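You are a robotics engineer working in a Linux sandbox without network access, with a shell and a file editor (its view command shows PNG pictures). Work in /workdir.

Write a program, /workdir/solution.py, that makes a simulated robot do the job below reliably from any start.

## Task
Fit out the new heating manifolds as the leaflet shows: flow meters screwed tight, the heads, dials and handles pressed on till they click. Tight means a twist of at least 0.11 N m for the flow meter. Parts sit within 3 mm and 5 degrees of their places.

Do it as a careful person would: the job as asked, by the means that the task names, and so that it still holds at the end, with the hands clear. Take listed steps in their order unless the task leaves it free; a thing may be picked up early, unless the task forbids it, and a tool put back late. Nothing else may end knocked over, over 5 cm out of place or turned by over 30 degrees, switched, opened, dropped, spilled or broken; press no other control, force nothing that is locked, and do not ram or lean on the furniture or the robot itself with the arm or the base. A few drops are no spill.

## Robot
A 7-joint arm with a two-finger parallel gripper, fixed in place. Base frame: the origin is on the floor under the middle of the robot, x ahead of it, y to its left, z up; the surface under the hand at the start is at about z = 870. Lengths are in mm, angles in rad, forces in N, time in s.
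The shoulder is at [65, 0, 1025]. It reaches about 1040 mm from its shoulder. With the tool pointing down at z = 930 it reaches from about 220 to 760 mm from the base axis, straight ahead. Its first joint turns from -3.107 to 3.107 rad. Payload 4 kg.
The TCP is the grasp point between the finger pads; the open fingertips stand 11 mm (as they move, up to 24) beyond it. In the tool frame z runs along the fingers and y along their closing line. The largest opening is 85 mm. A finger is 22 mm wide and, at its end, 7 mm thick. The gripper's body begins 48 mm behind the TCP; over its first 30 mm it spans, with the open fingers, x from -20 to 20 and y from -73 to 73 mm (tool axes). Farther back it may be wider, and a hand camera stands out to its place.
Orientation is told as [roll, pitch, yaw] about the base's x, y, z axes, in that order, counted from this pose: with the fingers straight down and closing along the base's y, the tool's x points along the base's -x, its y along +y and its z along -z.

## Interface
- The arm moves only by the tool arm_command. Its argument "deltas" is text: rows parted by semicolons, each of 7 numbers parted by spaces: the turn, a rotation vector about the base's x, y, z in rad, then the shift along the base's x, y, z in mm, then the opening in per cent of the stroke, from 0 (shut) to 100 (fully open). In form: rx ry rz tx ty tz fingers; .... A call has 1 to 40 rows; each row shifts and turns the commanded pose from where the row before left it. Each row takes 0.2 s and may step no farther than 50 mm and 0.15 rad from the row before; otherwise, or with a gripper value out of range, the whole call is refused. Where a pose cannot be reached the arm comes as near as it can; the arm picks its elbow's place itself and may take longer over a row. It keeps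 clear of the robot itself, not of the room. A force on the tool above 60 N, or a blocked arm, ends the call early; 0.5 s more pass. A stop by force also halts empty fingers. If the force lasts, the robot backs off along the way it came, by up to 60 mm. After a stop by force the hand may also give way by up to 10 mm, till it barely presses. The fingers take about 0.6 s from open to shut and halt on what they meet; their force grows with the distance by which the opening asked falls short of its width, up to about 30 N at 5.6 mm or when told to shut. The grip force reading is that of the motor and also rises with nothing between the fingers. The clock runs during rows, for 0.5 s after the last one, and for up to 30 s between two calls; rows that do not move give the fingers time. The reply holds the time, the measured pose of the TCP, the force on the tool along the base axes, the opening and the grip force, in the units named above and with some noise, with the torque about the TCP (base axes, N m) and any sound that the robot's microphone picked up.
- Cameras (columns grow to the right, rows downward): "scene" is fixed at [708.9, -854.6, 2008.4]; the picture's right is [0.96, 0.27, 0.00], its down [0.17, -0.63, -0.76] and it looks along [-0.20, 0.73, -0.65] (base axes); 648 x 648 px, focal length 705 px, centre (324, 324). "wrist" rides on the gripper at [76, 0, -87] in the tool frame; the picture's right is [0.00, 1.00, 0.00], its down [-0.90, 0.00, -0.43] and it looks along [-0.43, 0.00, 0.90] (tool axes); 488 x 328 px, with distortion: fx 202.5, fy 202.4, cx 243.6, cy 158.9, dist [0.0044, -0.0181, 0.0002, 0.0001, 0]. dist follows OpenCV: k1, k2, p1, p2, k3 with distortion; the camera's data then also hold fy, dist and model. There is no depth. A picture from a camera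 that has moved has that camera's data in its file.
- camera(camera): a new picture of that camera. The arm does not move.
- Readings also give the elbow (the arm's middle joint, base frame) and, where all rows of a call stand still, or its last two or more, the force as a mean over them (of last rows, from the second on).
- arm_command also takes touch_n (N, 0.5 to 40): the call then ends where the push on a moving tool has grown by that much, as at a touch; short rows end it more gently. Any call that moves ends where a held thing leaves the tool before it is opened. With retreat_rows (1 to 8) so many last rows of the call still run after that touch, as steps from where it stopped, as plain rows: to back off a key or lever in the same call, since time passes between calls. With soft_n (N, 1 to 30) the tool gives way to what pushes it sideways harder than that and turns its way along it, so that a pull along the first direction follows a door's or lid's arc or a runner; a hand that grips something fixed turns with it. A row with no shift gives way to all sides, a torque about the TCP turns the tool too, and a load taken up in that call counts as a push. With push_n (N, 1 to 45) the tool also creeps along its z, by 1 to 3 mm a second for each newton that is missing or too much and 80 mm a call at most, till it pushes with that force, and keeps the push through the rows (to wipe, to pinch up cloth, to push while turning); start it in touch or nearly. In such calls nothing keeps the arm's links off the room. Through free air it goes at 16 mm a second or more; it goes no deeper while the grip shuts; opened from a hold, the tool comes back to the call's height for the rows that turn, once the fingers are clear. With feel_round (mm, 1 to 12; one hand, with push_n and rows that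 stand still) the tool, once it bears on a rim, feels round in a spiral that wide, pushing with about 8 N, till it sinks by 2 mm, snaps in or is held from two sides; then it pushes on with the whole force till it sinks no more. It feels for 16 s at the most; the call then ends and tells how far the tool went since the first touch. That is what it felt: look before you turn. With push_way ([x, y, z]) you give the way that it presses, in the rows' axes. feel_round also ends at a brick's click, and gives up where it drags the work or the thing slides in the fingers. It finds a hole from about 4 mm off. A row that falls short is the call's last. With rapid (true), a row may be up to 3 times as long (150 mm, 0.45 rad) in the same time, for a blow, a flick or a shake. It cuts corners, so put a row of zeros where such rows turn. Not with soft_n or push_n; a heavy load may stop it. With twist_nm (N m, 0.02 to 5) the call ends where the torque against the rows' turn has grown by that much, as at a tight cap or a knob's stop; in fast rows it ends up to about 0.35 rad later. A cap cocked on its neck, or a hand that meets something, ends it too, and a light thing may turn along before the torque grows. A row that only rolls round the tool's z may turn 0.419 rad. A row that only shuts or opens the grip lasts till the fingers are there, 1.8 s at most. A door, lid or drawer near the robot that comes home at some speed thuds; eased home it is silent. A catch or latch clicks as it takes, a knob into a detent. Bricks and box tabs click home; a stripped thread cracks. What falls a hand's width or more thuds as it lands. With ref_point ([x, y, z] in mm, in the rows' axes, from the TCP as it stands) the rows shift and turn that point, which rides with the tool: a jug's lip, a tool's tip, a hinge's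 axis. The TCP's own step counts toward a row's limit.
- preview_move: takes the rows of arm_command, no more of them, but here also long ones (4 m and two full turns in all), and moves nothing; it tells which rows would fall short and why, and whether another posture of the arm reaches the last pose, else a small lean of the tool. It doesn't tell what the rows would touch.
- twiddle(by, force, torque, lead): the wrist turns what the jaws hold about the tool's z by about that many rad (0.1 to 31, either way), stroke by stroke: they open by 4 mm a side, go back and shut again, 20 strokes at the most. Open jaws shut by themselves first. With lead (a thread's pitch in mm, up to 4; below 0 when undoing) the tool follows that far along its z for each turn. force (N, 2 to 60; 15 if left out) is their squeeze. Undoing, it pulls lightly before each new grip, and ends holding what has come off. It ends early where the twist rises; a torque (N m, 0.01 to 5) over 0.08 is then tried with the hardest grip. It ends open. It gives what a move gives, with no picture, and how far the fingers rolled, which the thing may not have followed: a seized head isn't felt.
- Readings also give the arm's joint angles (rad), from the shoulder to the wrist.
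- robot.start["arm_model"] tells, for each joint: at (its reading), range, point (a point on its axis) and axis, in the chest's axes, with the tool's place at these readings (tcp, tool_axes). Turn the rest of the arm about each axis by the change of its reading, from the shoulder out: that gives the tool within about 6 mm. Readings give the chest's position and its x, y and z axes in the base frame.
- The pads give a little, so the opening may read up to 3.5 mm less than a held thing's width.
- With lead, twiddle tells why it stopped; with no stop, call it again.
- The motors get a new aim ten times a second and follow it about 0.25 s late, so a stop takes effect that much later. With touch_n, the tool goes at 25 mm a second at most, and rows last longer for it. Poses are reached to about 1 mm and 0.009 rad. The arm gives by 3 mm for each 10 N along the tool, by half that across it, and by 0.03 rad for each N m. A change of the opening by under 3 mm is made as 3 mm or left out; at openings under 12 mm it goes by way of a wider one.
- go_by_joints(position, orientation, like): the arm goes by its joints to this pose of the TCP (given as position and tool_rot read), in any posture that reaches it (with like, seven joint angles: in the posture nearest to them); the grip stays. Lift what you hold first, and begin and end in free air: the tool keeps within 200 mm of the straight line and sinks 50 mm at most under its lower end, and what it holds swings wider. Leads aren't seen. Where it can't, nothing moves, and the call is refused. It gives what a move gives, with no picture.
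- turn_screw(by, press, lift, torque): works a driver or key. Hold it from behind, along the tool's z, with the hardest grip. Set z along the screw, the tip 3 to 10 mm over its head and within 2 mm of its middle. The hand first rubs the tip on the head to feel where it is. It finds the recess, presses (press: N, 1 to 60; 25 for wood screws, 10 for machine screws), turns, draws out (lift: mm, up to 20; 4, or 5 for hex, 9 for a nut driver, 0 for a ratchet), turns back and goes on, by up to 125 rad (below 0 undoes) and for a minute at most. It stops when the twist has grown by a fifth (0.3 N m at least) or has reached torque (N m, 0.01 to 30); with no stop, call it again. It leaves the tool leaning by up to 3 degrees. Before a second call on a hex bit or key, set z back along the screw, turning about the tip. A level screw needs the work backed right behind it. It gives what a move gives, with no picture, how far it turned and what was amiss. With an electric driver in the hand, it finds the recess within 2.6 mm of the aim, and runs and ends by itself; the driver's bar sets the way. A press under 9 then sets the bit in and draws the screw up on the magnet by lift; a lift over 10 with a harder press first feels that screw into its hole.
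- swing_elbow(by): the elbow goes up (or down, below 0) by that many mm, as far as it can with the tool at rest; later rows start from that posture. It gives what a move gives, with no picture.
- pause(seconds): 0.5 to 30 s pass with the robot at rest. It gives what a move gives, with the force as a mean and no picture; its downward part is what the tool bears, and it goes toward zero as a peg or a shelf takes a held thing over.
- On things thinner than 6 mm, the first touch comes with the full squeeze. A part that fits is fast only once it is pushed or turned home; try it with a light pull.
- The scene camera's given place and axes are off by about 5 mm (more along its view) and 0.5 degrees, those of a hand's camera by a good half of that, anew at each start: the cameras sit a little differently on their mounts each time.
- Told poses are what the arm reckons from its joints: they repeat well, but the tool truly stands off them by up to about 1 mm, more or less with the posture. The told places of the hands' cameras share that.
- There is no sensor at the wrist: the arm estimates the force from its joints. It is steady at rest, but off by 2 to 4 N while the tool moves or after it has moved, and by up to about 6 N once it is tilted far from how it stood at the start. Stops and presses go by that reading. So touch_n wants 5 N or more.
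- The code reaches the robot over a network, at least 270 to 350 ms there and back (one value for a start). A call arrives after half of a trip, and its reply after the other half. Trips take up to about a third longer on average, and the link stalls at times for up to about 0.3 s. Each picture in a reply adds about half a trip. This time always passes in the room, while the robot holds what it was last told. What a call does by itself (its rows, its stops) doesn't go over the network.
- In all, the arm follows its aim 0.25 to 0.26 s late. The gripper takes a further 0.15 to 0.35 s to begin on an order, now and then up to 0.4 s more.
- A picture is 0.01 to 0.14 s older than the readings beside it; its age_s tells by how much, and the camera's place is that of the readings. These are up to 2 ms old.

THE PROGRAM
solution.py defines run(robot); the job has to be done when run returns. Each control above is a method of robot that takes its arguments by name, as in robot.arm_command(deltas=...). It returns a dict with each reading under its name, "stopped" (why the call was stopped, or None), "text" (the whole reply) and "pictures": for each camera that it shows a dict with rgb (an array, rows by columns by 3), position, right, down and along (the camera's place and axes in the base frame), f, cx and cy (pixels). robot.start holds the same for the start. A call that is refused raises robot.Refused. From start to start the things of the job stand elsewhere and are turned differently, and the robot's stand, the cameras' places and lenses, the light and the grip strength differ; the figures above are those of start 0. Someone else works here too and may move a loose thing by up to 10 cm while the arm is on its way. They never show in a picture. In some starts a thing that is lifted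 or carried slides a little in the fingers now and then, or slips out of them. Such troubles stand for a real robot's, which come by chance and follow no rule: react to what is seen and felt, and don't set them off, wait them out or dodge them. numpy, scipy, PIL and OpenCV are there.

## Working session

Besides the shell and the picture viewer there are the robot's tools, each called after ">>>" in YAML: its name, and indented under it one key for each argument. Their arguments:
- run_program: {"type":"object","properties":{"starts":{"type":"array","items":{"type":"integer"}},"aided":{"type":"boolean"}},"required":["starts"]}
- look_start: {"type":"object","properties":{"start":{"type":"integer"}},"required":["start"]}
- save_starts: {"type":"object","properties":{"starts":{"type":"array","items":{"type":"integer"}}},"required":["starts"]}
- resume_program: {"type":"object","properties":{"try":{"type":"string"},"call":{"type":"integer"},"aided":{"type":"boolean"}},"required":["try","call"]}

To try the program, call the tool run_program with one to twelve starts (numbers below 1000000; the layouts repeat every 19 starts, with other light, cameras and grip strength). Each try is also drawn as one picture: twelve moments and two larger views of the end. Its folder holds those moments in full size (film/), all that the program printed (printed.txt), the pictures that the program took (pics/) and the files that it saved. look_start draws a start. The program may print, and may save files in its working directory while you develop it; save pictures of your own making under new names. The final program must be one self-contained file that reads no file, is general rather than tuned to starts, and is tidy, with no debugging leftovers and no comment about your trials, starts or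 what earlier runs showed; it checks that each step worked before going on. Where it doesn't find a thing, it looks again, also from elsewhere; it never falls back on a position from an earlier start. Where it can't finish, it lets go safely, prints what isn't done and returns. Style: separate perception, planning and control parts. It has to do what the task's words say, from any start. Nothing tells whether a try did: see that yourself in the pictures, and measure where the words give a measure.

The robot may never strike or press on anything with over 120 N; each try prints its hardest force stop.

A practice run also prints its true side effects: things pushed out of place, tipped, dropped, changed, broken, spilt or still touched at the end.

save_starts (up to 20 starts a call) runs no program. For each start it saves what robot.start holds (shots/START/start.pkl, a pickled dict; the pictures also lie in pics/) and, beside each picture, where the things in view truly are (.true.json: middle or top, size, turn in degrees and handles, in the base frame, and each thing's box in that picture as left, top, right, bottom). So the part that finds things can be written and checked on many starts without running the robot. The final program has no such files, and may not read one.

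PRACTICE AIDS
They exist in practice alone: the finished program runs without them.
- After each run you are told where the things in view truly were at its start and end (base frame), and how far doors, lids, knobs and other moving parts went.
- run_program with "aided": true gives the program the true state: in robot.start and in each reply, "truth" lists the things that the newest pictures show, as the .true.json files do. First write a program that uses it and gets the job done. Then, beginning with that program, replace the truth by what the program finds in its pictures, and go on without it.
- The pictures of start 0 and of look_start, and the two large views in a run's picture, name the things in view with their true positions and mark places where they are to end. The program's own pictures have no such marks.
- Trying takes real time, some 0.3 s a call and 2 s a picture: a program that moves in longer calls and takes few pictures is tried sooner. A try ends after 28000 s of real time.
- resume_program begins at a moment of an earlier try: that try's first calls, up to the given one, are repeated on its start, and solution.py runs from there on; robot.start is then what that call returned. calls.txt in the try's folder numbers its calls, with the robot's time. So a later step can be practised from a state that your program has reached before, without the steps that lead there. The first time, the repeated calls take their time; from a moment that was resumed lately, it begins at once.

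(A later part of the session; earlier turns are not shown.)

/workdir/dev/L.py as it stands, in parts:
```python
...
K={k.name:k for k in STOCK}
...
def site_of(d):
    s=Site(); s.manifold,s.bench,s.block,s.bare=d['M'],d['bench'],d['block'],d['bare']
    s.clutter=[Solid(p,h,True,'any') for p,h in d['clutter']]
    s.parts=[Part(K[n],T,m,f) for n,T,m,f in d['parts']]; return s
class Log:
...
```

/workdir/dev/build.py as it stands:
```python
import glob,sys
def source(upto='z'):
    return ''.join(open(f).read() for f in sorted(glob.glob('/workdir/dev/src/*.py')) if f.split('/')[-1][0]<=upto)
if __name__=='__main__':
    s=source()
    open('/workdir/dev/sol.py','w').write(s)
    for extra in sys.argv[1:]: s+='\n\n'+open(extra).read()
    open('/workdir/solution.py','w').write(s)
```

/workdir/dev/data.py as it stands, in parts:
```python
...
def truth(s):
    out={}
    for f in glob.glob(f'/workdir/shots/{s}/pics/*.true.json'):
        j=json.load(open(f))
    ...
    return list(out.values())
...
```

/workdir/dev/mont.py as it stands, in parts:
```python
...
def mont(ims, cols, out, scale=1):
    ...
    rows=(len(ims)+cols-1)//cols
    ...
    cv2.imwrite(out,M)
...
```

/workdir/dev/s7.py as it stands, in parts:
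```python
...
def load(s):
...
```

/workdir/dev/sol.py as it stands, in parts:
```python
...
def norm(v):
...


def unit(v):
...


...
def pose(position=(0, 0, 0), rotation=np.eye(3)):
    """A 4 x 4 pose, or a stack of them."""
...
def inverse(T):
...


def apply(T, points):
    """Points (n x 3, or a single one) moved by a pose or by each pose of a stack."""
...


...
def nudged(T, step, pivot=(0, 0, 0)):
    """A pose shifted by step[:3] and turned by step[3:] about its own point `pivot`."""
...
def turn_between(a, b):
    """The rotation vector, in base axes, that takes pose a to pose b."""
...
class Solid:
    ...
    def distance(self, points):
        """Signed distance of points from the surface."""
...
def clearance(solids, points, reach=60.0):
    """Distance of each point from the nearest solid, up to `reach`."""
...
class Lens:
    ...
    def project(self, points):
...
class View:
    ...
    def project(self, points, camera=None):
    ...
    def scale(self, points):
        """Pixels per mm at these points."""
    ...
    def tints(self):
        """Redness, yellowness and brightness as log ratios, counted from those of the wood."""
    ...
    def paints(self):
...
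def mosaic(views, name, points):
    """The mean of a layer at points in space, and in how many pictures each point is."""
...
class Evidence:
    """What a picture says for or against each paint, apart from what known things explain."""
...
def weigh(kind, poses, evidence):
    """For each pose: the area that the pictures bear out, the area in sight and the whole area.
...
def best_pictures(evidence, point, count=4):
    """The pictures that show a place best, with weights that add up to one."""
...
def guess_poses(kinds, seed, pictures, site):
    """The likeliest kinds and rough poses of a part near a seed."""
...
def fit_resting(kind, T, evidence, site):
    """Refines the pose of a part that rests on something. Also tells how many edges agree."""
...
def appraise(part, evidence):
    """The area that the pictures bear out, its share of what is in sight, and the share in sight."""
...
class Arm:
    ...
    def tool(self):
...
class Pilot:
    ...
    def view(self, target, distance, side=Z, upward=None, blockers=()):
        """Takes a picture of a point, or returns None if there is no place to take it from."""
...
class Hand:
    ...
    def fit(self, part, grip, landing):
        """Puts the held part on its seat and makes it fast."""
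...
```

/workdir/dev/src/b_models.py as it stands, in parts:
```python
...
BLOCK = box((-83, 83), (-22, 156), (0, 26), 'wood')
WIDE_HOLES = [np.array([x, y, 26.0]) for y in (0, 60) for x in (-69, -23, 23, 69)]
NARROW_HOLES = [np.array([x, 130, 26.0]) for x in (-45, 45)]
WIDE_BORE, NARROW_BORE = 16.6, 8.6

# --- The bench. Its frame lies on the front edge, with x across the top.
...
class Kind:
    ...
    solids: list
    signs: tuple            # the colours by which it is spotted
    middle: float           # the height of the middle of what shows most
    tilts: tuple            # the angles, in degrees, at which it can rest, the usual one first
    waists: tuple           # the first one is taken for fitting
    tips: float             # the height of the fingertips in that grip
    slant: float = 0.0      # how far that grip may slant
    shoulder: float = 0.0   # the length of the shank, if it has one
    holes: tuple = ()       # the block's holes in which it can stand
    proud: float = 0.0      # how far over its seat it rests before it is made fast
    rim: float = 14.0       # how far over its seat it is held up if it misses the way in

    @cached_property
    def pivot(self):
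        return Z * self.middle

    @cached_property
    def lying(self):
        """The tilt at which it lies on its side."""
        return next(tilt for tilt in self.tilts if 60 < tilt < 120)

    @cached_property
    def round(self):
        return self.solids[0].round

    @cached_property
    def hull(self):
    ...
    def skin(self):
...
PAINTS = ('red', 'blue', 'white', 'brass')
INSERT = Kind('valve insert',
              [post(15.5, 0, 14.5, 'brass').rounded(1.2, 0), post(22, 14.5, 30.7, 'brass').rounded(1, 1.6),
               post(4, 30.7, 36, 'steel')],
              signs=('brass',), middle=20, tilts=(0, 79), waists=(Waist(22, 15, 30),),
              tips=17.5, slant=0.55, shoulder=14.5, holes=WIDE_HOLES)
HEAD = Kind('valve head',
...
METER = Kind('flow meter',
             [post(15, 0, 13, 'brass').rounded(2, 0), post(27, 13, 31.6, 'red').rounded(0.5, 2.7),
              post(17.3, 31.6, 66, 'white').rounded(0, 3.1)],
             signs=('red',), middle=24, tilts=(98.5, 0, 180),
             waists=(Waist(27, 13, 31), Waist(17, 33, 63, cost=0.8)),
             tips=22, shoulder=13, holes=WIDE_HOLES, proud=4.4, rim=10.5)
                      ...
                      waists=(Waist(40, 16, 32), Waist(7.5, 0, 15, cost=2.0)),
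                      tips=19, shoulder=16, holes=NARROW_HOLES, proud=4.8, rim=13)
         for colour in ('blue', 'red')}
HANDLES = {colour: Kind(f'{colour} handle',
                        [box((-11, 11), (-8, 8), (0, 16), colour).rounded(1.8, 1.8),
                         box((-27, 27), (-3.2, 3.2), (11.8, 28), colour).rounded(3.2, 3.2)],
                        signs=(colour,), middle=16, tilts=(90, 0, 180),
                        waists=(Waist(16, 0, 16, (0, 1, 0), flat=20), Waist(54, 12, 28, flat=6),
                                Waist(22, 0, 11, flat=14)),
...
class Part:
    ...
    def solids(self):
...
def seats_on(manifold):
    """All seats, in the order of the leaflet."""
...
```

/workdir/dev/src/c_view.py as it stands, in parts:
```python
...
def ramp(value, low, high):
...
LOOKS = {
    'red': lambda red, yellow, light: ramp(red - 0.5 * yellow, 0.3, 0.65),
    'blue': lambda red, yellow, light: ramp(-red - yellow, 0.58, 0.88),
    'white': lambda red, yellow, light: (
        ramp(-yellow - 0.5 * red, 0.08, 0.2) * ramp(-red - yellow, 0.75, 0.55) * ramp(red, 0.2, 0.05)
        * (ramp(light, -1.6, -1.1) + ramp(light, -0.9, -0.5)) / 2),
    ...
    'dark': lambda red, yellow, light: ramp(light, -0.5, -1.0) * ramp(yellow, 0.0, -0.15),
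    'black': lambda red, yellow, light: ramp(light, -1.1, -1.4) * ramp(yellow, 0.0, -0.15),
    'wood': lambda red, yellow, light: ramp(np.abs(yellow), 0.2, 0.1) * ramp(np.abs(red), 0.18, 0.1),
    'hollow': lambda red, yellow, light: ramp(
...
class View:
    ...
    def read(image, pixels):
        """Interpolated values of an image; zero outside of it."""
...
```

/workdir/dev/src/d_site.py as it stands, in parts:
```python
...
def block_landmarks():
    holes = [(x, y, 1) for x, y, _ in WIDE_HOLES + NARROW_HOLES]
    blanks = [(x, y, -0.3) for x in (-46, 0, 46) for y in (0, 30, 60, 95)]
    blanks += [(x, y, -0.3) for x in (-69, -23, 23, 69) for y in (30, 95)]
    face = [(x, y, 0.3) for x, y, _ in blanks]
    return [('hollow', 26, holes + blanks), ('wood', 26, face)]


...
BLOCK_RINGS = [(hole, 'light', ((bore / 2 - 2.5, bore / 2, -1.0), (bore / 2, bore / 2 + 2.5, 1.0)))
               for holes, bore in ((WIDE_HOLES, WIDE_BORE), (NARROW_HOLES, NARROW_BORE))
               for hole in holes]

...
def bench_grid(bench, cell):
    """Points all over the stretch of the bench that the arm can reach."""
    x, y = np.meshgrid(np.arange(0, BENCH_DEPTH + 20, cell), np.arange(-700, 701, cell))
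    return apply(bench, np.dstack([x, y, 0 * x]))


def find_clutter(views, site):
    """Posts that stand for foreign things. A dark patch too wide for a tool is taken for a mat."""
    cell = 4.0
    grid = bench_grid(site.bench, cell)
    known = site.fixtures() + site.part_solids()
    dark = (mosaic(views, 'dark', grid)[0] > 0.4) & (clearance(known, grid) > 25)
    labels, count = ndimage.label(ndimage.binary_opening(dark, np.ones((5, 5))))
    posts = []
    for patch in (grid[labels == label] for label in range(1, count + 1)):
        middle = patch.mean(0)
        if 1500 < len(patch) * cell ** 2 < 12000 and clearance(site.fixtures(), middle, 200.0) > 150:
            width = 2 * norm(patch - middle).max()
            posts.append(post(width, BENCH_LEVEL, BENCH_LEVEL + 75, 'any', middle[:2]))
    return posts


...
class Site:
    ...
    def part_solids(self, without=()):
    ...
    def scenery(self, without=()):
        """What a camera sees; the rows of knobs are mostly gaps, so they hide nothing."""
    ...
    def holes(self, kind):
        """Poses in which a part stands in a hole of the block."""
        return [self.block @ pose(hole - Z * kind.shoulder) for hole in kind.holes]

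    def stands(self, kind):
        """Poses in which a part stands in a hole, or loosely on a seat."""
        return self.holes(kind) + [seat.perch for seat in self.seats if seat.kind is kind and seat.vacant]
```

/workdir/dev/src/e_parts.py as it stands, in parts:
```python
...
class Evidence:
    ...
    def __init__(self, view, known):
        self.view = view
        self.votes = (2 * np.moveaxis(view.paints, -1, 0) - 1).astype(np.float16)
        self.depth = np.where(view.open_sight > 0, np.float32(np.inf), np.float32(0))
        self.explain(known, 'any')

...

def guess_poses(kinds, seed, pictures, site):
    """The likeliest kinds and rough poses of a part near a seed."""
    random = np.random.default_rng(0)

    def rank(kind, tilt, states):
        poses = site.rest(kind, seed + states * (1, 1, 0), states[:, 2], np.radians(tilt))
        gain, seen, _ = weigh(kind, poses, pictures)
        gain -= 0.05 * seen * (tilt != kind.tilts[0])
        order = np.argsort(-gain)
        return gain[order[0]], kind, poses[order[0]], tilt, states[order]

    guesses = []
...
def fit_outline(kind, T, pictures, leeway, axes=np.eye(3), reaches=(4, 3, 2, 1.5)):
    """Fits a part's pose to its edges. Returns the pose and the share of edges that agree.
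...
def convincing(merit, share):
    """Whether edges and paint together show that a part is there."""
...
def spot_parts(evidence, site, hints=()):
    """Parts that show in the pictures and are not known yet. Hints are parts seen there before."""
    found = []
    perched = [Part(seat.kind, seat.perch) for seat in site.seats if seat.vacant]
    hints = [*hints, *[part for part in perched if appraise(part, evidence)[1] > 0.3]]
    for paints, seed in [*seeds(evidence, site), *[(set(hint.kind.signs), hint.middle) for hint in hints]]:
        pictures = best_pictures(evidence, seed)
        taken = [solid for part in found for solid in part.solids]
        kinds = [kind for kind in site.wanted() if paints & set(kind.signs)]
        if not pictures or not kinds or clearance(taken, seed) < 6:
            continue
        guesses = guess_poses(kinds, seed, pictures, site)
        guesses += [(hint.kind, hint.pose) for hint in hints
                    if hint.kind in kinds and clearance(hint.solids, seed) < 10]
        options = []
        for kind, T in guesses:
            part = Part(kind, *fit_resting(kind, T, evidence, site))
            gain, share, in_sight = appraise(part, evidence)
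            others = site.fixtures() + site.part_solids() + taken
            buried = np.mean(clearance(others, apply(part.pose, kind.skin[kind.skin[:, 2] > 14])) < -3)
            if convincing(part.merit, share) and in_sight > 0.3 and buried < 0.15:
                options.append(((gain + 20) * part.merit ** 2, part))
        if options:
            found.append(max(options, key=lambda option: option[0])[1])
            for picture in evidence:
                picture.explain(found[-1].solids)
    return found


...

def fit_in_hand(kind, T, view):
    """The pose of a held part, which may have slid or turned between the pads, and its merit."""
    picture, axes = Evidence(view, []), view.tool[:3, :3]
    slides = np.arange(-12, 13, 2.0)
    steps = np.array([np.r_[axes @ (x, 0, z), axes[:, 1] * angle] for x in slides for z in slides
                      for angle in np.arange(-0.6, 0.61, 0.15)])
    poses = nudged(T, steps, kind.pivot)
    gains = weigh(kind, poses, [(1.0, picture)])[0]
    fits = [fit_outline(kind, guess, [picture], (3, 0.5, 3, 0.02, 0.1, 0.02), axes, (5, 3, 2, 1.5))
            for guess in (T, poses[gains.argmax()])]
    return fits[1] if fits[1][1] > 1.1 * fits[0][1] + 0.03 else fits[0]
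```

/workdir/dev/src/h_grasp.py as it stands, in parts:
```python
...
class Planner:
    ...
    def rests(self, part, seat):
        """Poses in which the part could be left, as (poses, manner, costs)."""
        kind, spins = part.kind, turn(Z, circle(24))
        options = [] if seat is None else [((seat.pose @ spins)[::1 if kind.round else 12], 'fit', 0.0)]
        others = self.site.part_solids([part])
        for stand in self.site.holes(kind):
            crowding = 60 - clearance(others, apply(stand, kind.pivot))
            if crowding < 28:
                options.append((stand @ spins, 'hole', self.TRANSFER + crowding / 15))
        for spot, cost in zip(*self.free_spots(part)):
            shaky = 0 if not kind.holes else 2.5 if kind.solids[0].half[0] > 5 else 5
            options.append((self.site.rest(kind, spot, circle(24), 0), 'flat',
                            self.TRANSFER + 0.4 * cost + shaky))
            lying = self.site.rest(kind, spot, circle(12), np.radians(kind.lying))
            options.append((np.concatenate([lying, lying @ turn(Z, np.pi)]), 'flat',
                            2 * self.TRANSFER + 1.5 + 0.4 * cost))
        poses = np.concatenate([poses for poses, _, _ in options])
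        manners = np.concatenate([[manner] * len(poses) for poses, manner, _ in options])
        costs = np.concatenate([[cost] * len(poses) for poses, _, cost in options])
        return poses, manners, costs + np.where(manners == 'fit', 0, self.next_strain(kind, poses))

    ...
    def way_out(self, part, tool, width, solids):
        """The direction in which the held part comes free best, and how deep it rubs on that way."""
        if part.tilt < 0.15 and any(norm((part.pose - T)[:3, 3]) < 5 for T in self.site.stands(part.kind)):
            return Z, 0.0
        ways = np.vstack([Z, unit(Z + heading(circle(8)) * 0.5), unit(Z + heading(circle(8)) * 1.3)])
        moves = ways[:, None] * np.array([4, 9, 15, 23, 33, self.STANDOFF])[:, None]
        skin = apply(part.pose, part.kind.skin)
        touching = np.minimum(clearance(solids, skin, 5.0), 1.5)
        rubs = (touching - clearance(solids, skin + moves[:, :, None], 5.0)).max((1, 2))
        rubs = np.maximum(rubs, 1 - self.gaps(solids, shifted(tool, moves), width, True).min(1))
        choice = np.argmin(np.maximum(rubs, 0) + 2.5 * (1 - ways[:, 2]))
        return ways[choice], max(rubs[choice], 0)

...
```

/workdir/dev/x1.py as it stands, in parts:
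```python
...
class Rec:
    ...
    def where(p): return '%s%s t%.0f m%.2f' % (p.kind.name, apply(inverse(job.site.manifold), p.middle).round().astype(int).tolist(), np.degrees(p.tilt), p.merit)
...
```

View /tmp/a.png

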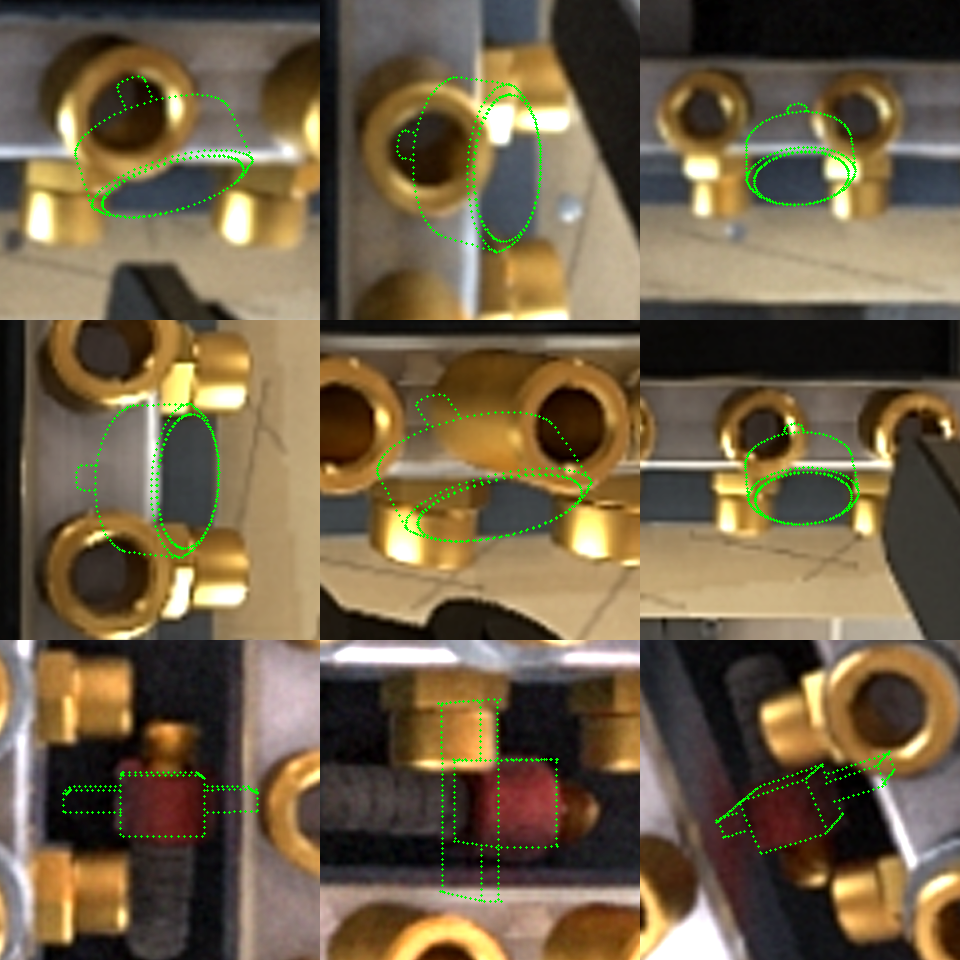

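```bash
cd /workdir/dev && export OMP_NUM_THREADS=1 && cat > t3.py <<'E'
from s7 import *
site,vs,st=load(14); ev=[Evidence(v,site.scenery()) for v in vs]
seed=apply(site.manifold,(-7,-155,32)); pics=best_pictures(ev,seed)
for kinds in ([METER],[HANDLES['red']]):
  for kind,T in guess_poses(kinds,seed,pics,site):
    p=Part(kind,*fit_resting(kind,T,ev,site)); print(kind.name,apply(inverse(site.manifold),p.middle).round(),np.degrees(p.tilt).round(),p.merit,np.round(appraise(p,ev),2), weigh(kind,T[None],pics)[:,0])
for w,e in pics:
    v=e.view; t=v.tints()
    for q in ((-9,-125,24),(-9,-135,24),(-9,-95,12),(-9,-200,12),(75,-100,12),(-75,-130,12)):
        c,r=v.project(apply(site.manifold,q)).astype(int)
        if 0<=r<328 and 0<=c<488: print(q,t[:,r,c].round(2),v.paints[r,c].round(2),v.rgb[r,c])
E
python t3.py
```

```text
flow meter [ -21. -160.   27.] 98.0 0.37446707019987746 [87.56  0.11  0.54] [ 129.36432785  784.32892467 1359.36135986]
red handle [ -21. -158.   28.] 0.0 0.39581317729568216 [200.28   0.33   0.64] [239.80248921 465.22538424 797.68331494]
red handle [  -8. -154.   24.] 180.0 0.44869276729038243 [185.02   0.29   0.78] [244.31322627 556.7053879  766.81856575]
(-9, -125, 24) [-0.17 -0.15 -1.41] [0.   0.   0.19 0.  ] [34 34 29]
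(-9, -135, 24) [-0.08 -0.23 -1.4 ] [0.  0.  0.2 0. ] [34 30 29]
(-9, -95, 12) [-0.13 -0.3  -1.99] [0. 0. 0. 0.] [17 16 17]
(-9, -200, 12) [-0.13 -0.36 -1.91] [0. 0. 0. 0.] [20 18 21]
(75, -100, 12) [-0.09 -0.13 -1.64] [0. 0. 0. 0.] [27 25 22]
(-75, -130, 12) [-0.25 -0.37 -0.98] [0.   0.12 0.34 0.  ] [54 57 65]
(-9, -125, 24) [-0.1  -0.22 -1.11] [0.   0.   0.49 0.  ] [43 38 37]
(-9, -135, 24) [-0.09 -0.26 -1.16] [0.   0.   0.44 0.  ] [40 35 36]
(-9, -95, 12) [-0.19 -0.3  -1.99] [0. 0. 0. 0.] [14 14 15]
(-9, -200, 12) [ 0.08  0.06 -1.  ] [0. 0. 0. 0.] [47 35 24]
(75, -100, 12) [ 0.04  0.01 -1.61] [0. 0. 0. 0.] [21 15 10]
(-75, -130, 12) [ 0.06  0.31 -0.17] [0.   0.   0.   0.56] [110  82  43]
(-9, -125, 24) [-0.01 -0.21 -1.34] [0.   0.   0.26 0.  ] [32 24 23]
(-9, -135, 24) [ 0.04  0.2  -0.22] [0.   0.   0.   0.07] [108  82  50]
(-9, -95, 12) [-0.1  -0.37 -2.15] [0. 0. 0. 0.] [12 10 12]
(-9, -200, 12) [0.07 0.34 0.35] [0.   0.   0.   0.66] [196 144  76]
(75, -100, 12) [-0.11 -0.21 -1.69] [0. 0. 0. 0.] [20 17 16]
(-75, -130, 12) [-0.17 -0.32  0.05] [0. 0. 1. 0.] [140 132 138]
(-9, -125, 24) [-0.09 -0.17 -1.35] [0.   0.   0.25 0.  ] [36 32 28]
(-9, -135, 24) [-0.02 -0.22 -1.39] [0.   0.   0.21 0.  ] [34 27 27]
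(-9, -95, 12) [-0.13 -0.37 -2.01] [0. 0. 0. 0.] [18 17 20]
(-9, -200, 12) [-0.13 -0.29 -2.03] [0. 0. 0. 0.] [16 14 15]
(75, -100, 12) [ 0.03 -0.1  -1.72] [0. 0. 0. 0.] [23 16 15]
(-75, -130, 12) [-0.26 -0.38 -1.01] [0.   0.2  0.27 0.  ] [53 57 66]
```

```bash
cd /workdir/dev && export OMP_NUM_THREADS=1 && cat > ed.py <<'E'
def sub(f,a,b,n=1):
    p='/workdir/dev/src/'+f; s=open(p).read(); assert s.count(a)>=1,(f,a); assert n==0 or s.count(a)==n,(f,a,s.count(a)); open(p,'w').write(s.replace(a,b))
E
python - <<'E'
from ed import sub
sub('c_view.py',"""    'black': lambda red, yellow, light: ramp(light, -1.1, -1.4) * ramp(yellow, 0.0, -0.15),
""","""    'shade': lambda red, yellow, light: (
        ramp(light, -0.5, -0.9) * ramp(yellow, 0.0, -0.12) * ramp(red, 0.25, 0.1)
        * (0.6 + 0.4 * ramp(light, -1.9, -1.5))),
""")
sub('e_parts.py',"""        self.depth = np.where(view.open_sight""","""        white = PAINTS.index('white')
        self.votes[white] = np.maximum(self.votes[white], LOOKS['shade'](*view.tints()) - 1)
        self.depth = np.where(view.open_sight""")
sub('e_parts.py',"""def guess_poses(kinds, seed, pictures, site):
    \"\"\"The likeliest kinds and rough poses of a part near a seed.\"\"\"
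    random = np.random.default_rng(0)
""","""def buried(kind, poses, solids):
    \"\"\"For each pose, the share of the part that would be inside these solids.\"\"\"
    return np.mean(clearance(solids, apply(poses, kind.skin[::5]), 1.0) < -2.5, -1)


def guess_poses(kinds, seed, pictures, site):
    \"\"\"The likeliest kinds and rough poses of a part near a seed.\"\"\"
    random = np.random.default_rng(0)
    fixtures = [solid for solid in site.fixtures() if solid.distance(seed) < 50]
""")
sub('e_parts.py',"""        gain -= 0.05 * seen * (tilt != kind.tilts[0])
""","""        gain -= 0.05 * seen * (tilt != kind.tilts[0]) + 800 * buried(kind, poses, fixtures)
""")
sub('e_parts.py',"""            others = site.fixtures() + site.part_solids() + taken
            buried = np.mean(clearance(others, apply(part.pose, kind.skin[kind.skin[:, 2] > 14])) < -3)
            if convincing(part.merit, share) and in_sight > 0.3 and buried < 0.15:
""","""            possible = site.standing(part) or (buried(kind, part.pose, site.fixtures()) < 0.08
                                               and buried(kind, part.pose, site.part_solids() + taken) < 0.2)
            if convincing(part.merit, share) and in_sight > 0.3 and possible:
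""")
open('/workdir/dev/src/d_site.py','a').write("""
    def standing(self, part):
        return part.tilt < 0.25 and any(norm((part.pose - T)[:3, 3]) < 5 for T in self.stands(part.kind))
""")
sub('h_grasp.py',"if part.tilt < 0.15 and any(norm((part.pose - T)[:3, 3]) < 5 for T in self.site.stands(part.kind)):","if self.site.standing(part):")
E
grep -n "'black'" src/*.py; python build.py && (python s7.py "range(0,19,2)" & python s7.py "range(1,19,2)"; wait)
```

```text
1 0.7+4.4s med 1.4 minmerit 0.64 
3 0.6+4.6s med 1.1 minmerit 0.84 
5 0.5+6.0s med 1.5 minmerit 0.73 
7 0.5+5.3s med 1.3 minmerit 0.70 
9 0.5+5.4s med 1.2 minmerit 0.49 dial[-31. 231.  25.] d14 tilt36/0 0.49
11 0.5+6.3s med 0.6 minmerit 0.53 MISS meter[-110.    4.   15.]
13 0.5+5.3s med 1.0 minmerit 0.69 
15 0.5+5.5s med 0.7 minmerit 0.58 GHOST red handle[ 178. -275.    7.] 0.91
17 0.5+5.7s med 1.0 minmerit 0.72 
0 0.7+4.7s med 2.0 minmerit 0.46 
2 0.6+4.7s med 0.6 minmerit 0.62 
4 0.5+4.8s med 1.6 minmerit 0.60 
6 0.5+5.9s med 0.8 minmerit 0.68 
8 0.5+5.2s med 2.2 minmerit 0.76 
10 0.5+5.7s med 1.6 minmerit 0.65 insert[-95. 123.  16.] d6 tilt0/0 0.71; GHOST valve head[-84. 570.  18.] 0.39
12 0.5+4.5s med 1.6 minmerit 0.42 head[ 163. -476.   19.] d3 tilt90/90 0.42
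14 0.4+5.4s med 1.1 minmerit 0.70 MISS insert[-106.   -2.   17.]
16 0.5+4.9s med 1.7 minmerit 0.64 MISS dial[-111.   59.   19.]
18 0.5+4.9s med 0.9 minmerit 0.56 MISS insert[-99.  61.  18.]
```

```bash
cd /workdir/dev && export OMP_NUM_THREADS=1 && cat > t4.py <<'E'
from L import *
ims=[]
for tag in ('13_2','13_4','13_9'):
    L=Log(tag); n0=L.sites[0][0]; site=L.site(n0); vs=[L.view(n) for n in L.pics if n<=n0]
    grid=bench_grid(site.bench,2.0)
    tot=0;cnt=0
    for v in vs:
        px=v.project(grid); s=v.read(v.open_sight,px)*v.scale(grid)**4*unit(v.eye-grid)[...,2]**6; tot=tot+s[...,None]*v.read(v.smooth,px); cnt=cnt+s
    im=np.uint8(np.clip(tot/(cnt[...,None]+1e-6),0,255))[...,::-1]
    d=np.uint8(255*mosaic(vs,'dark',grid)[0])
    ims+= [im.transpose(1,0,2),cv2.cvtColor(d.T.copy(),cv2.COLOR_GRAY2BGR)]
mont(ims,2,'/tmp/a.png')
print([ (t['name'],t.get('size'),apply(inverse(site.manifold),t['centre']).round()) for t in truth(9) if 'centre' in t and not any(k in t['name'] for k in('insert','head','meter','dial','handle'))])
E
python t4.py
```

```text
[]
```

View /tmp/a.png

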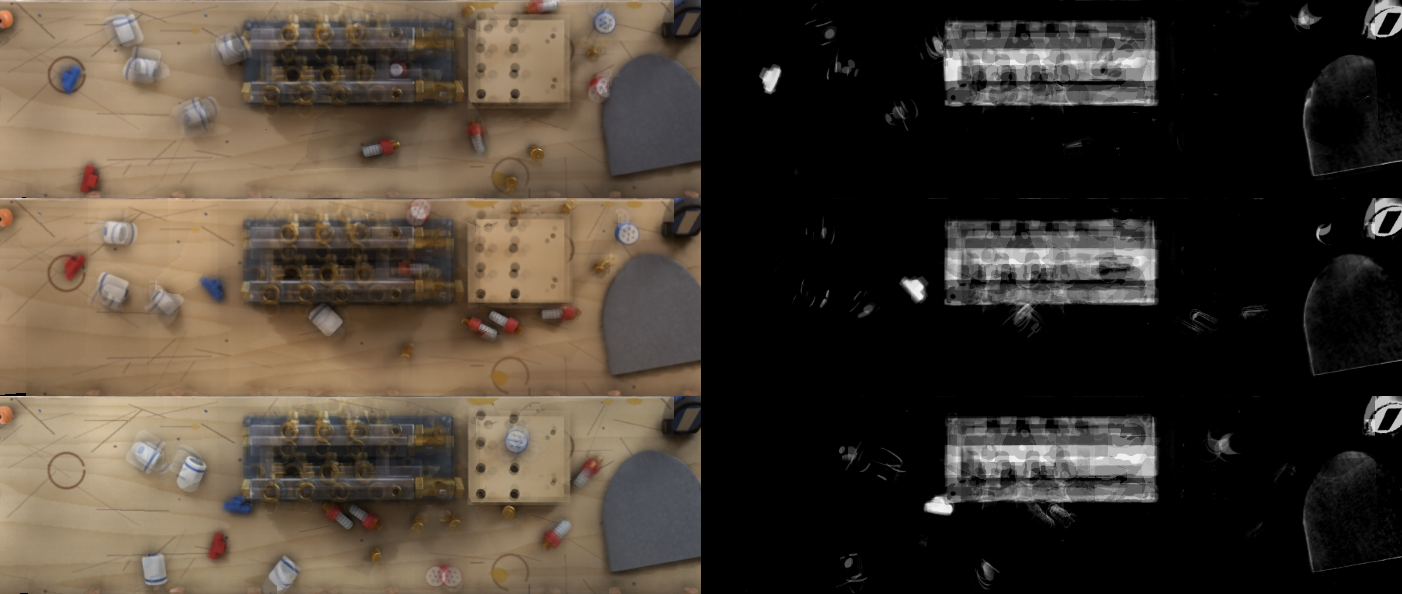

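```bash
cd /workdir/dev && export OMP_NUM_THREADS=1 && python - <<'E'
from ed import sub
sub('b_models.py',"""WIDE_HOLES = [np.array([x, y, 26.0]) for y in (0, 60) for x in (-69, -23, 23, 69)]
NARROW_HOLES = [np.array([x, 130, 26.0]) for x in (-45, 45)]
WIDE_BORE, NARROW_BORE = 16.6, 8.6
""","""HOLES = ([(np.array([x, y, 26.0]), 16.6) for y in (0, 60) for x in (-69, -23, 23, 69)]
         + [(np.array([x, 130, 26.0]), 8.6) for x in (-45, 45)])
""")
sub('b_models.py',"    holes: tuple = ()       # the block's holes in which it can stand\n","")
sub('b_models.py',", holes=WIDE_HOLES","",2)
sub('b_models.py',", holes=NARROW_HOLES","")
sub('b_models.py',"""    @cached_property
    def round(self):""","""    @cached_property
    def shank(self):
        \"\"\"The diameter of the shank; infinite if it has none.\"\"\"
        return 2 * self.solids[0].half[0] if self.shoulder else np.inf

    @cached_property
    def round(self):""")
sub('d_site.py',"holes = [(x, y, 1) for x, y, _ in WIDE_HOLES + NARROW_HOLES]","holes = [(x, y, 1) for (x, y, _), _ in HOLES]")
sub('d_site.py',"""               for holes, bore in ((WIDE_HOLES, WIDE_BORE), (NARROW_HOLES, NARROW_BORE))
               for hole in holes]""","""               for hole, bore in HOLES]""")
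sub('d_site.py',"""        \"\"\"Poses in which a part stands in a hole of the block.\"\"\"
        return [self.block @ pose(hole - Z * kind.shoulder) for hole in kind.holes]
""","""        \"\"\"Poses in which a part stands in a hole of the block, each with the play it has there.\"\"\"
        return [(self.block @ pose(hole - Z * kind.shoulder), bore - kind.shank)
                for hole, bore in HOLES if bore > kind.shank]
""")
sub('d_site.py',"""        return self.holes(kind) + [seat.perch for seat in self.seats if seat.kind is kind and seat.vacant]
""","""        perches = [seat.perch for seat in self.seats if seat.kind is kind and seat.vacant]
        return [stand for stand, _ in self.holes(kind)] + perches
""")
sub('d_site.py',"norm((part.pose - T)[:3, 3]) < 5 for T","norm((part.pose - T)[:3, 3]) < 7 for T")
sub('h_grasp.py',"""        for stand in self.site.holes(kind):
            crowding = 60 - clearance(others, apply(stand, kind.pivot))
            if crowding < 28:
                options.append((stand @ spins, 'hole', self.TRANSFER + crowding / 15))""","""        for stand, play in self.site.holes(kind):
            crowding = 60 - clearance(others, apply(stand, kind.pivot))
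            if crowding < 29:
                options.append((stand @ spins, 'hole', self.TRANSFER + crowding / 15 + 0.5 * (play < 2)))""")
sub('h_grasp.py',"shaky = 0 if not kind.holes else 2.5 if kind.solids[0].half[0] > 5 else 5","shaky = 0 if not kind.shoulder else 45 / kind.shank")
sub('d_site.py',"np.arange(-700, 701, cell)","np.arange(-740, 741, cell)")
sub('d_site.py',"""    known = site.fixtures() + site.part_solids()
    dark = (mosaic(views, 'dark', grid)[0] > 0.4) & (clearance(known, grid) > 25)
    labels, count = ndimage.label(ndimage.binary_opening(dark, np.ones((5, 5))))
""","""    dark = np.uint8(mosaic(views, 'dark', grid)[0] > 0.5)
    for operation, size in ((cv2.MORPH_CLOSE, 7), (cv2.MORPH_OPEN, 11)):
        dark = cv2.morphologyEx(dark, operation, cv2.getStructuringElement(cv2.MORPH_ELLIPSE, (size, size)))
    labels, count = ndimage.label(dark)
""")
sub('d_site.py',"if 1500 < len(patch)","if 2200 < len(patch)")
E
python build.py; cat > t5.py <<'E'
from L import *
import s7
for tag in ('13_2','13_4','13_9'):
    L=Log(tag); n0=L.sites[0][0]; site=L.site(n0); vs=[L.view(n) for n in L.pics if n<=n0]
    print([(apply(inverse(site.manifold),c.pose[:3,3]).round(),c.half[0].round()) for c in find_clutter(vs,site)])
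for s in range(19):
    site,vs,st=s7.load(s); print(s,[(apply(inverse(site.manifold),c.pose[:3,3]).round()[:2].tolist(),int(c.half[0])) for c in find_clutter(vs,site)],end=' ')
E
python t5.py; python s7.py "[9]"
```

```text
[]
[]
[]
0 [([-92.0, 584.0], 35)] 1 [] 2 [] 3 [] 4 [] 5 [] 6 [] 7 [([-88.0, 557.0], 30)] 8 [([-92.0, 569.0], 28)] 9 [([-90.0, 575.0], 34)] 10 [] 11 [] 12 [] 13 [([-95.0, 581.0], 28)] 14 [] 15 [] 16 [([-88.0, 556.0], 30)] 17 [] 18 [] 9 0.6+5.9s med 1.2 minmerit 0.77 
```

```bash
cd /workdir/dev && export OMP_NUM_THREADS=1 && cat > t6.py <<'E'
from L import *
import s7
ims=[]
for s in range(19):
    site,vs,st=s7.load(s); grid=bench_grid(site.bench,4.0)[270:]
    d=mosaic(vs,'dark',grid); ims.append(cv2.cvtColor(np.uint8(255*d[0].T),cv2.COLOR_GRAY2BGR)); ims[-1][d[1].T<.5]=(0,0,120)
for tag in ('13_2','13_4','13_9'):
    L=Log(tag); n0=L.sites[0][0]; site=L.site(n0); vs=[L.view(n) for n in L.pics if n<=n0]; grid=bench_grid(site.bench,4.0)[270:]
    d=mosaic(vs,'dark',grid); ims.append(cv2.cvtColor(np.uint8(255*d[0].T),cv2.COLOR_GRAY2BGR)); ims[-1][d[1].T<.5]=(0,0,120)
mont(ims,8,'/tmp/a.png',1.5)
E
python t6.py
```

```text
(no output)
```

View /tmp/a.png

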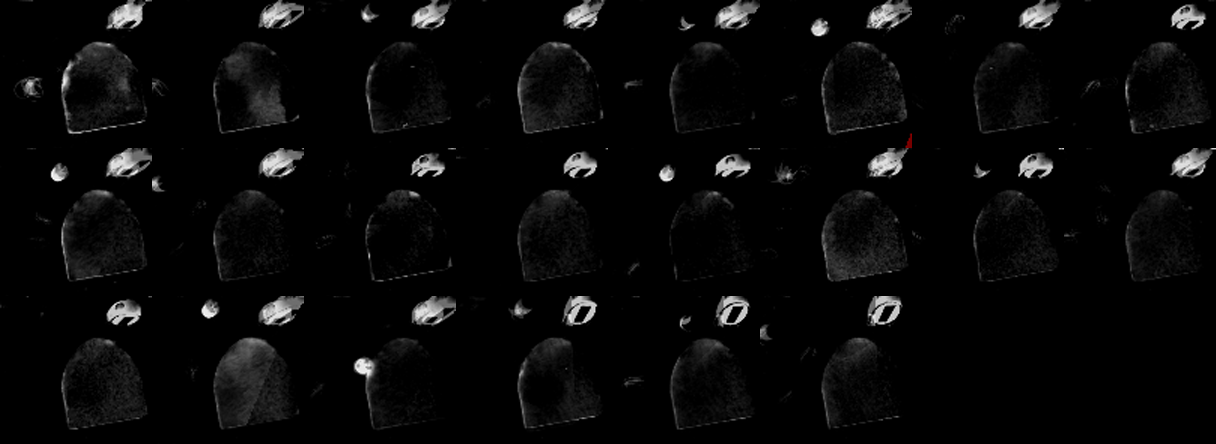

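```bash
cd /workdir/dev && export OMP_NUM_THREADS=1 && python - <<'E'
from ed import sub
sub('d_site.py',"[0] > 0.5)\n    for operation, size in ((cv2.MORPH_CLOSE, 7), (cv2.MORPH_OPEN, 11)):","[0] > 0.42)\n    for operation, size in ((cv2.MORPH_CLOSE, 13), (cv2.MORPH_OPEN, 9)):")
E
python build.py; python t5.py
```

```text
[(array([-95., 569.,  37.]), np.float64(49.0))]
[(array([-97., 570.,  37.]), np.float64(46.0))]
[(array([-96., 570.,  37.]), np.float64(49.0))]
0 [([-98.0, 588.0], 61)] 1 [([-99.0, 587.0], 62)] 2 [([-94.0, 578.0], 53)] 3 [([-97.0, 580.0], 61)] 4 [([-97.0, 584.0], 65)] 5 [([-98.0, 587.0], 62)] 6 [([-97.0, 582.0], 67)] 7 [([-85.0, 567.0], 41)] 8 [([-96.0, 585.0], 65)] 9 [([-96.0, 585.0], 65)] 10 [([-84.0, 563.0], 37)] 11 [([-84.0, 567.0], 41)] 12 [([-81.0, 565.0], 39)] 13 [([-96.0, 580.0], 63)] 14 [([-82.0, 565.0], 40)] 15 [([-96.0, 581.0], 68)] 16 [([-87.0, 567.0], 42)] 17 [([-96.0, 586.0], 64)] 18 [([-96.0, 586.0], 64)] 
```

```bash
cd /workdir/dev && export OMP_NUM_THREADS=1 && python - <<'E'
p='/workdir/dev/src/e_parts.py'; s=open(p).read()
s=s[:s.index('def fit_in_hand')]+'''def fit_in_hand(kind, T, view, site):
    """The pose of a held part. It is kept as given unless the part has plainly slid or turned."""
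    picture, axes = Evidence(view, site.scenery()), view.tool[:3, :3]
    unmoved = fit_outline(kind, T, [picture], (1, 0.4, 0.8, 0.01, 0.03, 0.01), axes, (3, 2, 1.5))[1]
    slides = np.arange(-10, 11, 2.0)
    steps = np.array([np.r_[axes @ (x, 0, z), axes[:, 1] * angle] for x in slides for z in slides
                      for angle in np.arange(-0.75, 0.76, 0.15)])
    poses = nudged(T, steps, kind.pivot)
    gains, _, wholes = weigh(kind, poses, [(1.0, picture)])
    guess = poses[np.argmax(gains / wholes - norm(steps * (1, 1, 1, 20, 20, 20)) / 150)]
    fits = [fit_outline(kind, start, [picture], (3, 0.5, 3, 0.02, 0.1, 0.02), axes, (5, 3, 2, 1.5))
            for start in (T, guess)]
    seen, merit = max(fits, key=lambda fit: fit[1])
    return (seen, unmoved, merit) if merit > max(unmoved + 0.15, 0.45) else (T, unmoved, merit)


def seat_check(seat, views, site):
    """How well the pictures show a part on its seat, and how far over the seat it seems to be."""
    kind, others = seat.kind, [other.part for other in (seat, seat.base) if other]
    evidence = [Evidence(view, site.scenery(others)) for view in views]
    pictures = [picture for _, picture in best_pictures(evidence, apply(seat.pose, kind.pivot) + Z * 12)]
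    if not pictures:
        return None
    fits = [fit_outline(kind, T, pictures, (0.4, 0.4, 3, 0.01, 0.01, 0.03), reaches=(3, 2, 1.5))
            for T in (seat.pose, seat.perch)]
    T, merit = max(fits, key=lambda fit: fit[1])
    return merit, (T - seat.pose)[2, 3], appraise(Part(kind, T), evidence)
'''
open(p,'w').write(s)
E
python build.py; cat > t7.py <<'E'
from L import *
for tag in ('13_2','13_4','13_9'):
    L=Log(tag); out=[]
    for n,kw,r in L.inhand:
        v=L.view(n); site=L.site(n); k=K[kw['kind']]; T=r['T']
        pk=[x for x in L.sites if x[0]<=n][-1][1]; site.parts.pop(pk['part'])
        S,u,m=fit_in_hand(k,T,v,site); R=v.tool[:3,:3]
        out.append('%d %s %.2f/%.2f'%(n,k.name.split()[1],u,m)+('' if S is T else ' %s %s'%((apply(S - T, k.pivot) @ R).round(1), np.degrees(turn_between(T, S) @ R).round())))
    print(tag,'; '.join(out))
    # seat checks
    for i,(n,kw,r) in enumerate(L.sites):
        if i==0: continue
        site=site_of(r); site.seats=seats_on(site.manifold); prev=site_of(L.sites[i-1][2])
        f=[p for p in site.parts if p.fitted]
        if len(f)>sum(p.fitted for p in prev.parts):
            p=f[-1]; seat=min([s for s in site.seats if s.kind is p.kind],key=lambda s:norm(s.pose[:3,3]-p.pose[:3,3])); seat.part=p
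            if seat.base: seat.base.part=min([q for q in f if q.kind is INSERT],key=lambda q:norm(q.middle-p.middle))
            m=[x for x in L.pics if x<n][-2]; c=seat_check(seat,[L.view(m)],site)
            e=[s for s in site.seats if s.kind is p.kind and s is not seat]
            e=[seat_check(s,[L.view(m)],site) for s in e]
            print('  ',m,p.kind.name,np.round(np.r_[c[:2],c[2]],2),'others',[x and np.round(np.r_[x[:2],x[2][1:]],2).tolist() for x in e])
E
python t7.py
```

```text
13_2 71 insert 0.56/0.55; 96 head 0.93/0.93; 119 head 0.88/0.88; 146 meter 0.72/0.74; 175 meter 0.73/0.80; 201 meter 0.81/0.79; 227 handle 0.96/0.99; 318 handle 0.90/0.92; 410 handle 0.07/0.22; 434 handle 0.86/0.99; 441 handle 0.92/0.94; 511 handle 0.95/0.97; 535 dial 0.87/0.86
   71 valve insert [  0.22  -2.02 -21.79  -0.04   0.9 ] others [[0.0, 0.0, -0.01, 0.13], None, None]
   119 valve head [3.00e-01 8.87e+00 9.66e+01 4.00e-02 9.90e-01] others [[0.23, 2.22, 0.13, 0.69], [0.09, 6.18, -0.15, 0.71], None]
   146 flow meter [ 0.27  5.47 -0.14 -0.    1.  ] others [[0.16, 0.68, -0.67, 1.0], [0.22, 4.46, -0.83, 0.77], None]
   201 flow meter [   0.35    4.86 -157.63   -0.16    1.  ] others [[0.77, 6.54, -0.02, 0.99], [0.28, 5.43, -0.16, 0.86], [0.27, -2.46, -0.65, 0.74]]
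13_4 67 insert 0.57/0.68; 93 head 0.80/0.80; 116 head 0.83/0.84; 141 meter 0.62/0.66; 164 meter 0.56/0.67; 193 meter 0.90/0.90; 224 meter 0.86/0.86; 247 meter 0.80/0.78; 273 meter 0.68/0.70; 317 meter 0.67/0.64; 343 handle 0.96/0.98; 367 handle 0.54/0.61; 373 handle 0.38/0.85 [-3.1 -1.4 -3.4] [-1. -5.  1.]; 399 handle 0.84/0.99 [-2.3 -0.   2.3] [ 0. -1. -0.]; 423 handle 0.37/0.54 [-1.5 -0.1 -1.9] [-0. -2.  1.]; 500 dial 0.72/0.72; 528 dial 0.84/0.83
   67 valve insert [  0.38  -2.54 -19.65  -0.04   0.9 ] others [[0.0, 0.0, 0.0, 0.18], None, None]
   116 valve head [ 2.1000e-01  7.0100e+00 -2.2034e+02 -1.0000e-01  9.9000e-01] others [[0.14, -1.76, -0.4, 1.0], [0.17, 5.53, -0.54, 0.62], None]
   273 flow meter [ 2.1000e-01  5.5600e+00 -3.5685e+02 -3.5000e-01  1.0000e+00] others [[0.21, 5.1, -0.72, 1.0], [0.16, 0.06, -0.83, 0.78], None]
   317 flow meter [ 3.4000e-01  5.2900e+00 -3.0028e+02 -2.9000e-01  1.0000e+00] others [[0.37, 0.49, -0.34, 0.78], [0.21, 4.58, -0.68, 1.0], [0.22, 0.61, -0.83, 0.77]]
   373 blue handle [ 2.1000e-01  4.2700e+00 -3.1381e+02 -6.0000e-01  1.0000e+00] others []
   423 red handle [  0.19   0.2  -74.39  -0.11   1.  ] others []
13_9 69 insert 0.64/0.67; 94 head 0.92/0.92; 119 head 0.91/0.91; 146 meter 0.51/0.69 [-0.2 -0.6 -0.2] [-0. 12.  0.]; 171 meter 0.66/0.64; 198 meter 0.96/0.99; 226 meter 0.72/0.83; 251 meter 0.38/0.78 [-1.2 -1.   0.9] [-1. 12.  1.]; 276 meter 0.70/0.75; 303 handle 0.98/0.98; 327 handle 0.56/0.63; 334 handle 0.40/0.15; 362 handle 0.88/0.88; 400 handle 0.70/0.68; 425 dial 0.87/0.89
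   69 valve insert [ 0.43  1.11 37.24  0.07  0.93] others [[0.53, -2.59, -0.25, 1.0], [0.28, -2.9, -0.19, 1.0], None]
   119 valve head [2.3000e-01 8.4000e+00 1.7124e+02 8.0000e-02 9.9000e-01] others [[0.2, 1.55, 0.16, 0.67], [0.16, 8.22, -0.17, 0.73], None]
   171 flow meter [ 1.8000e-01 -2.3700e+00 -4.5208e+02 -4.5000e-01  1.0000e+00] others [[0.16, -2.82, -0.59, 1.0], [0.17, -2.59, -0.78, 1.0], None]
   276 flow meter [ 3.7000e-01  5.1800e+00 -1.5358e+02 -1.5000e-01  1.0000e+00] others [[0.86, 2.47, -0.06, 0.95], [0.33, 4.81, -0.09, 0.83], [0.22, -2.32, -0.76, 0.76]]
   334 blue handle [   0.36    5.91 -313.76   -0.61    1.  ] others []
   400 red handle [  0.27   4.83 231.06   0.34   1.  ] others []
```

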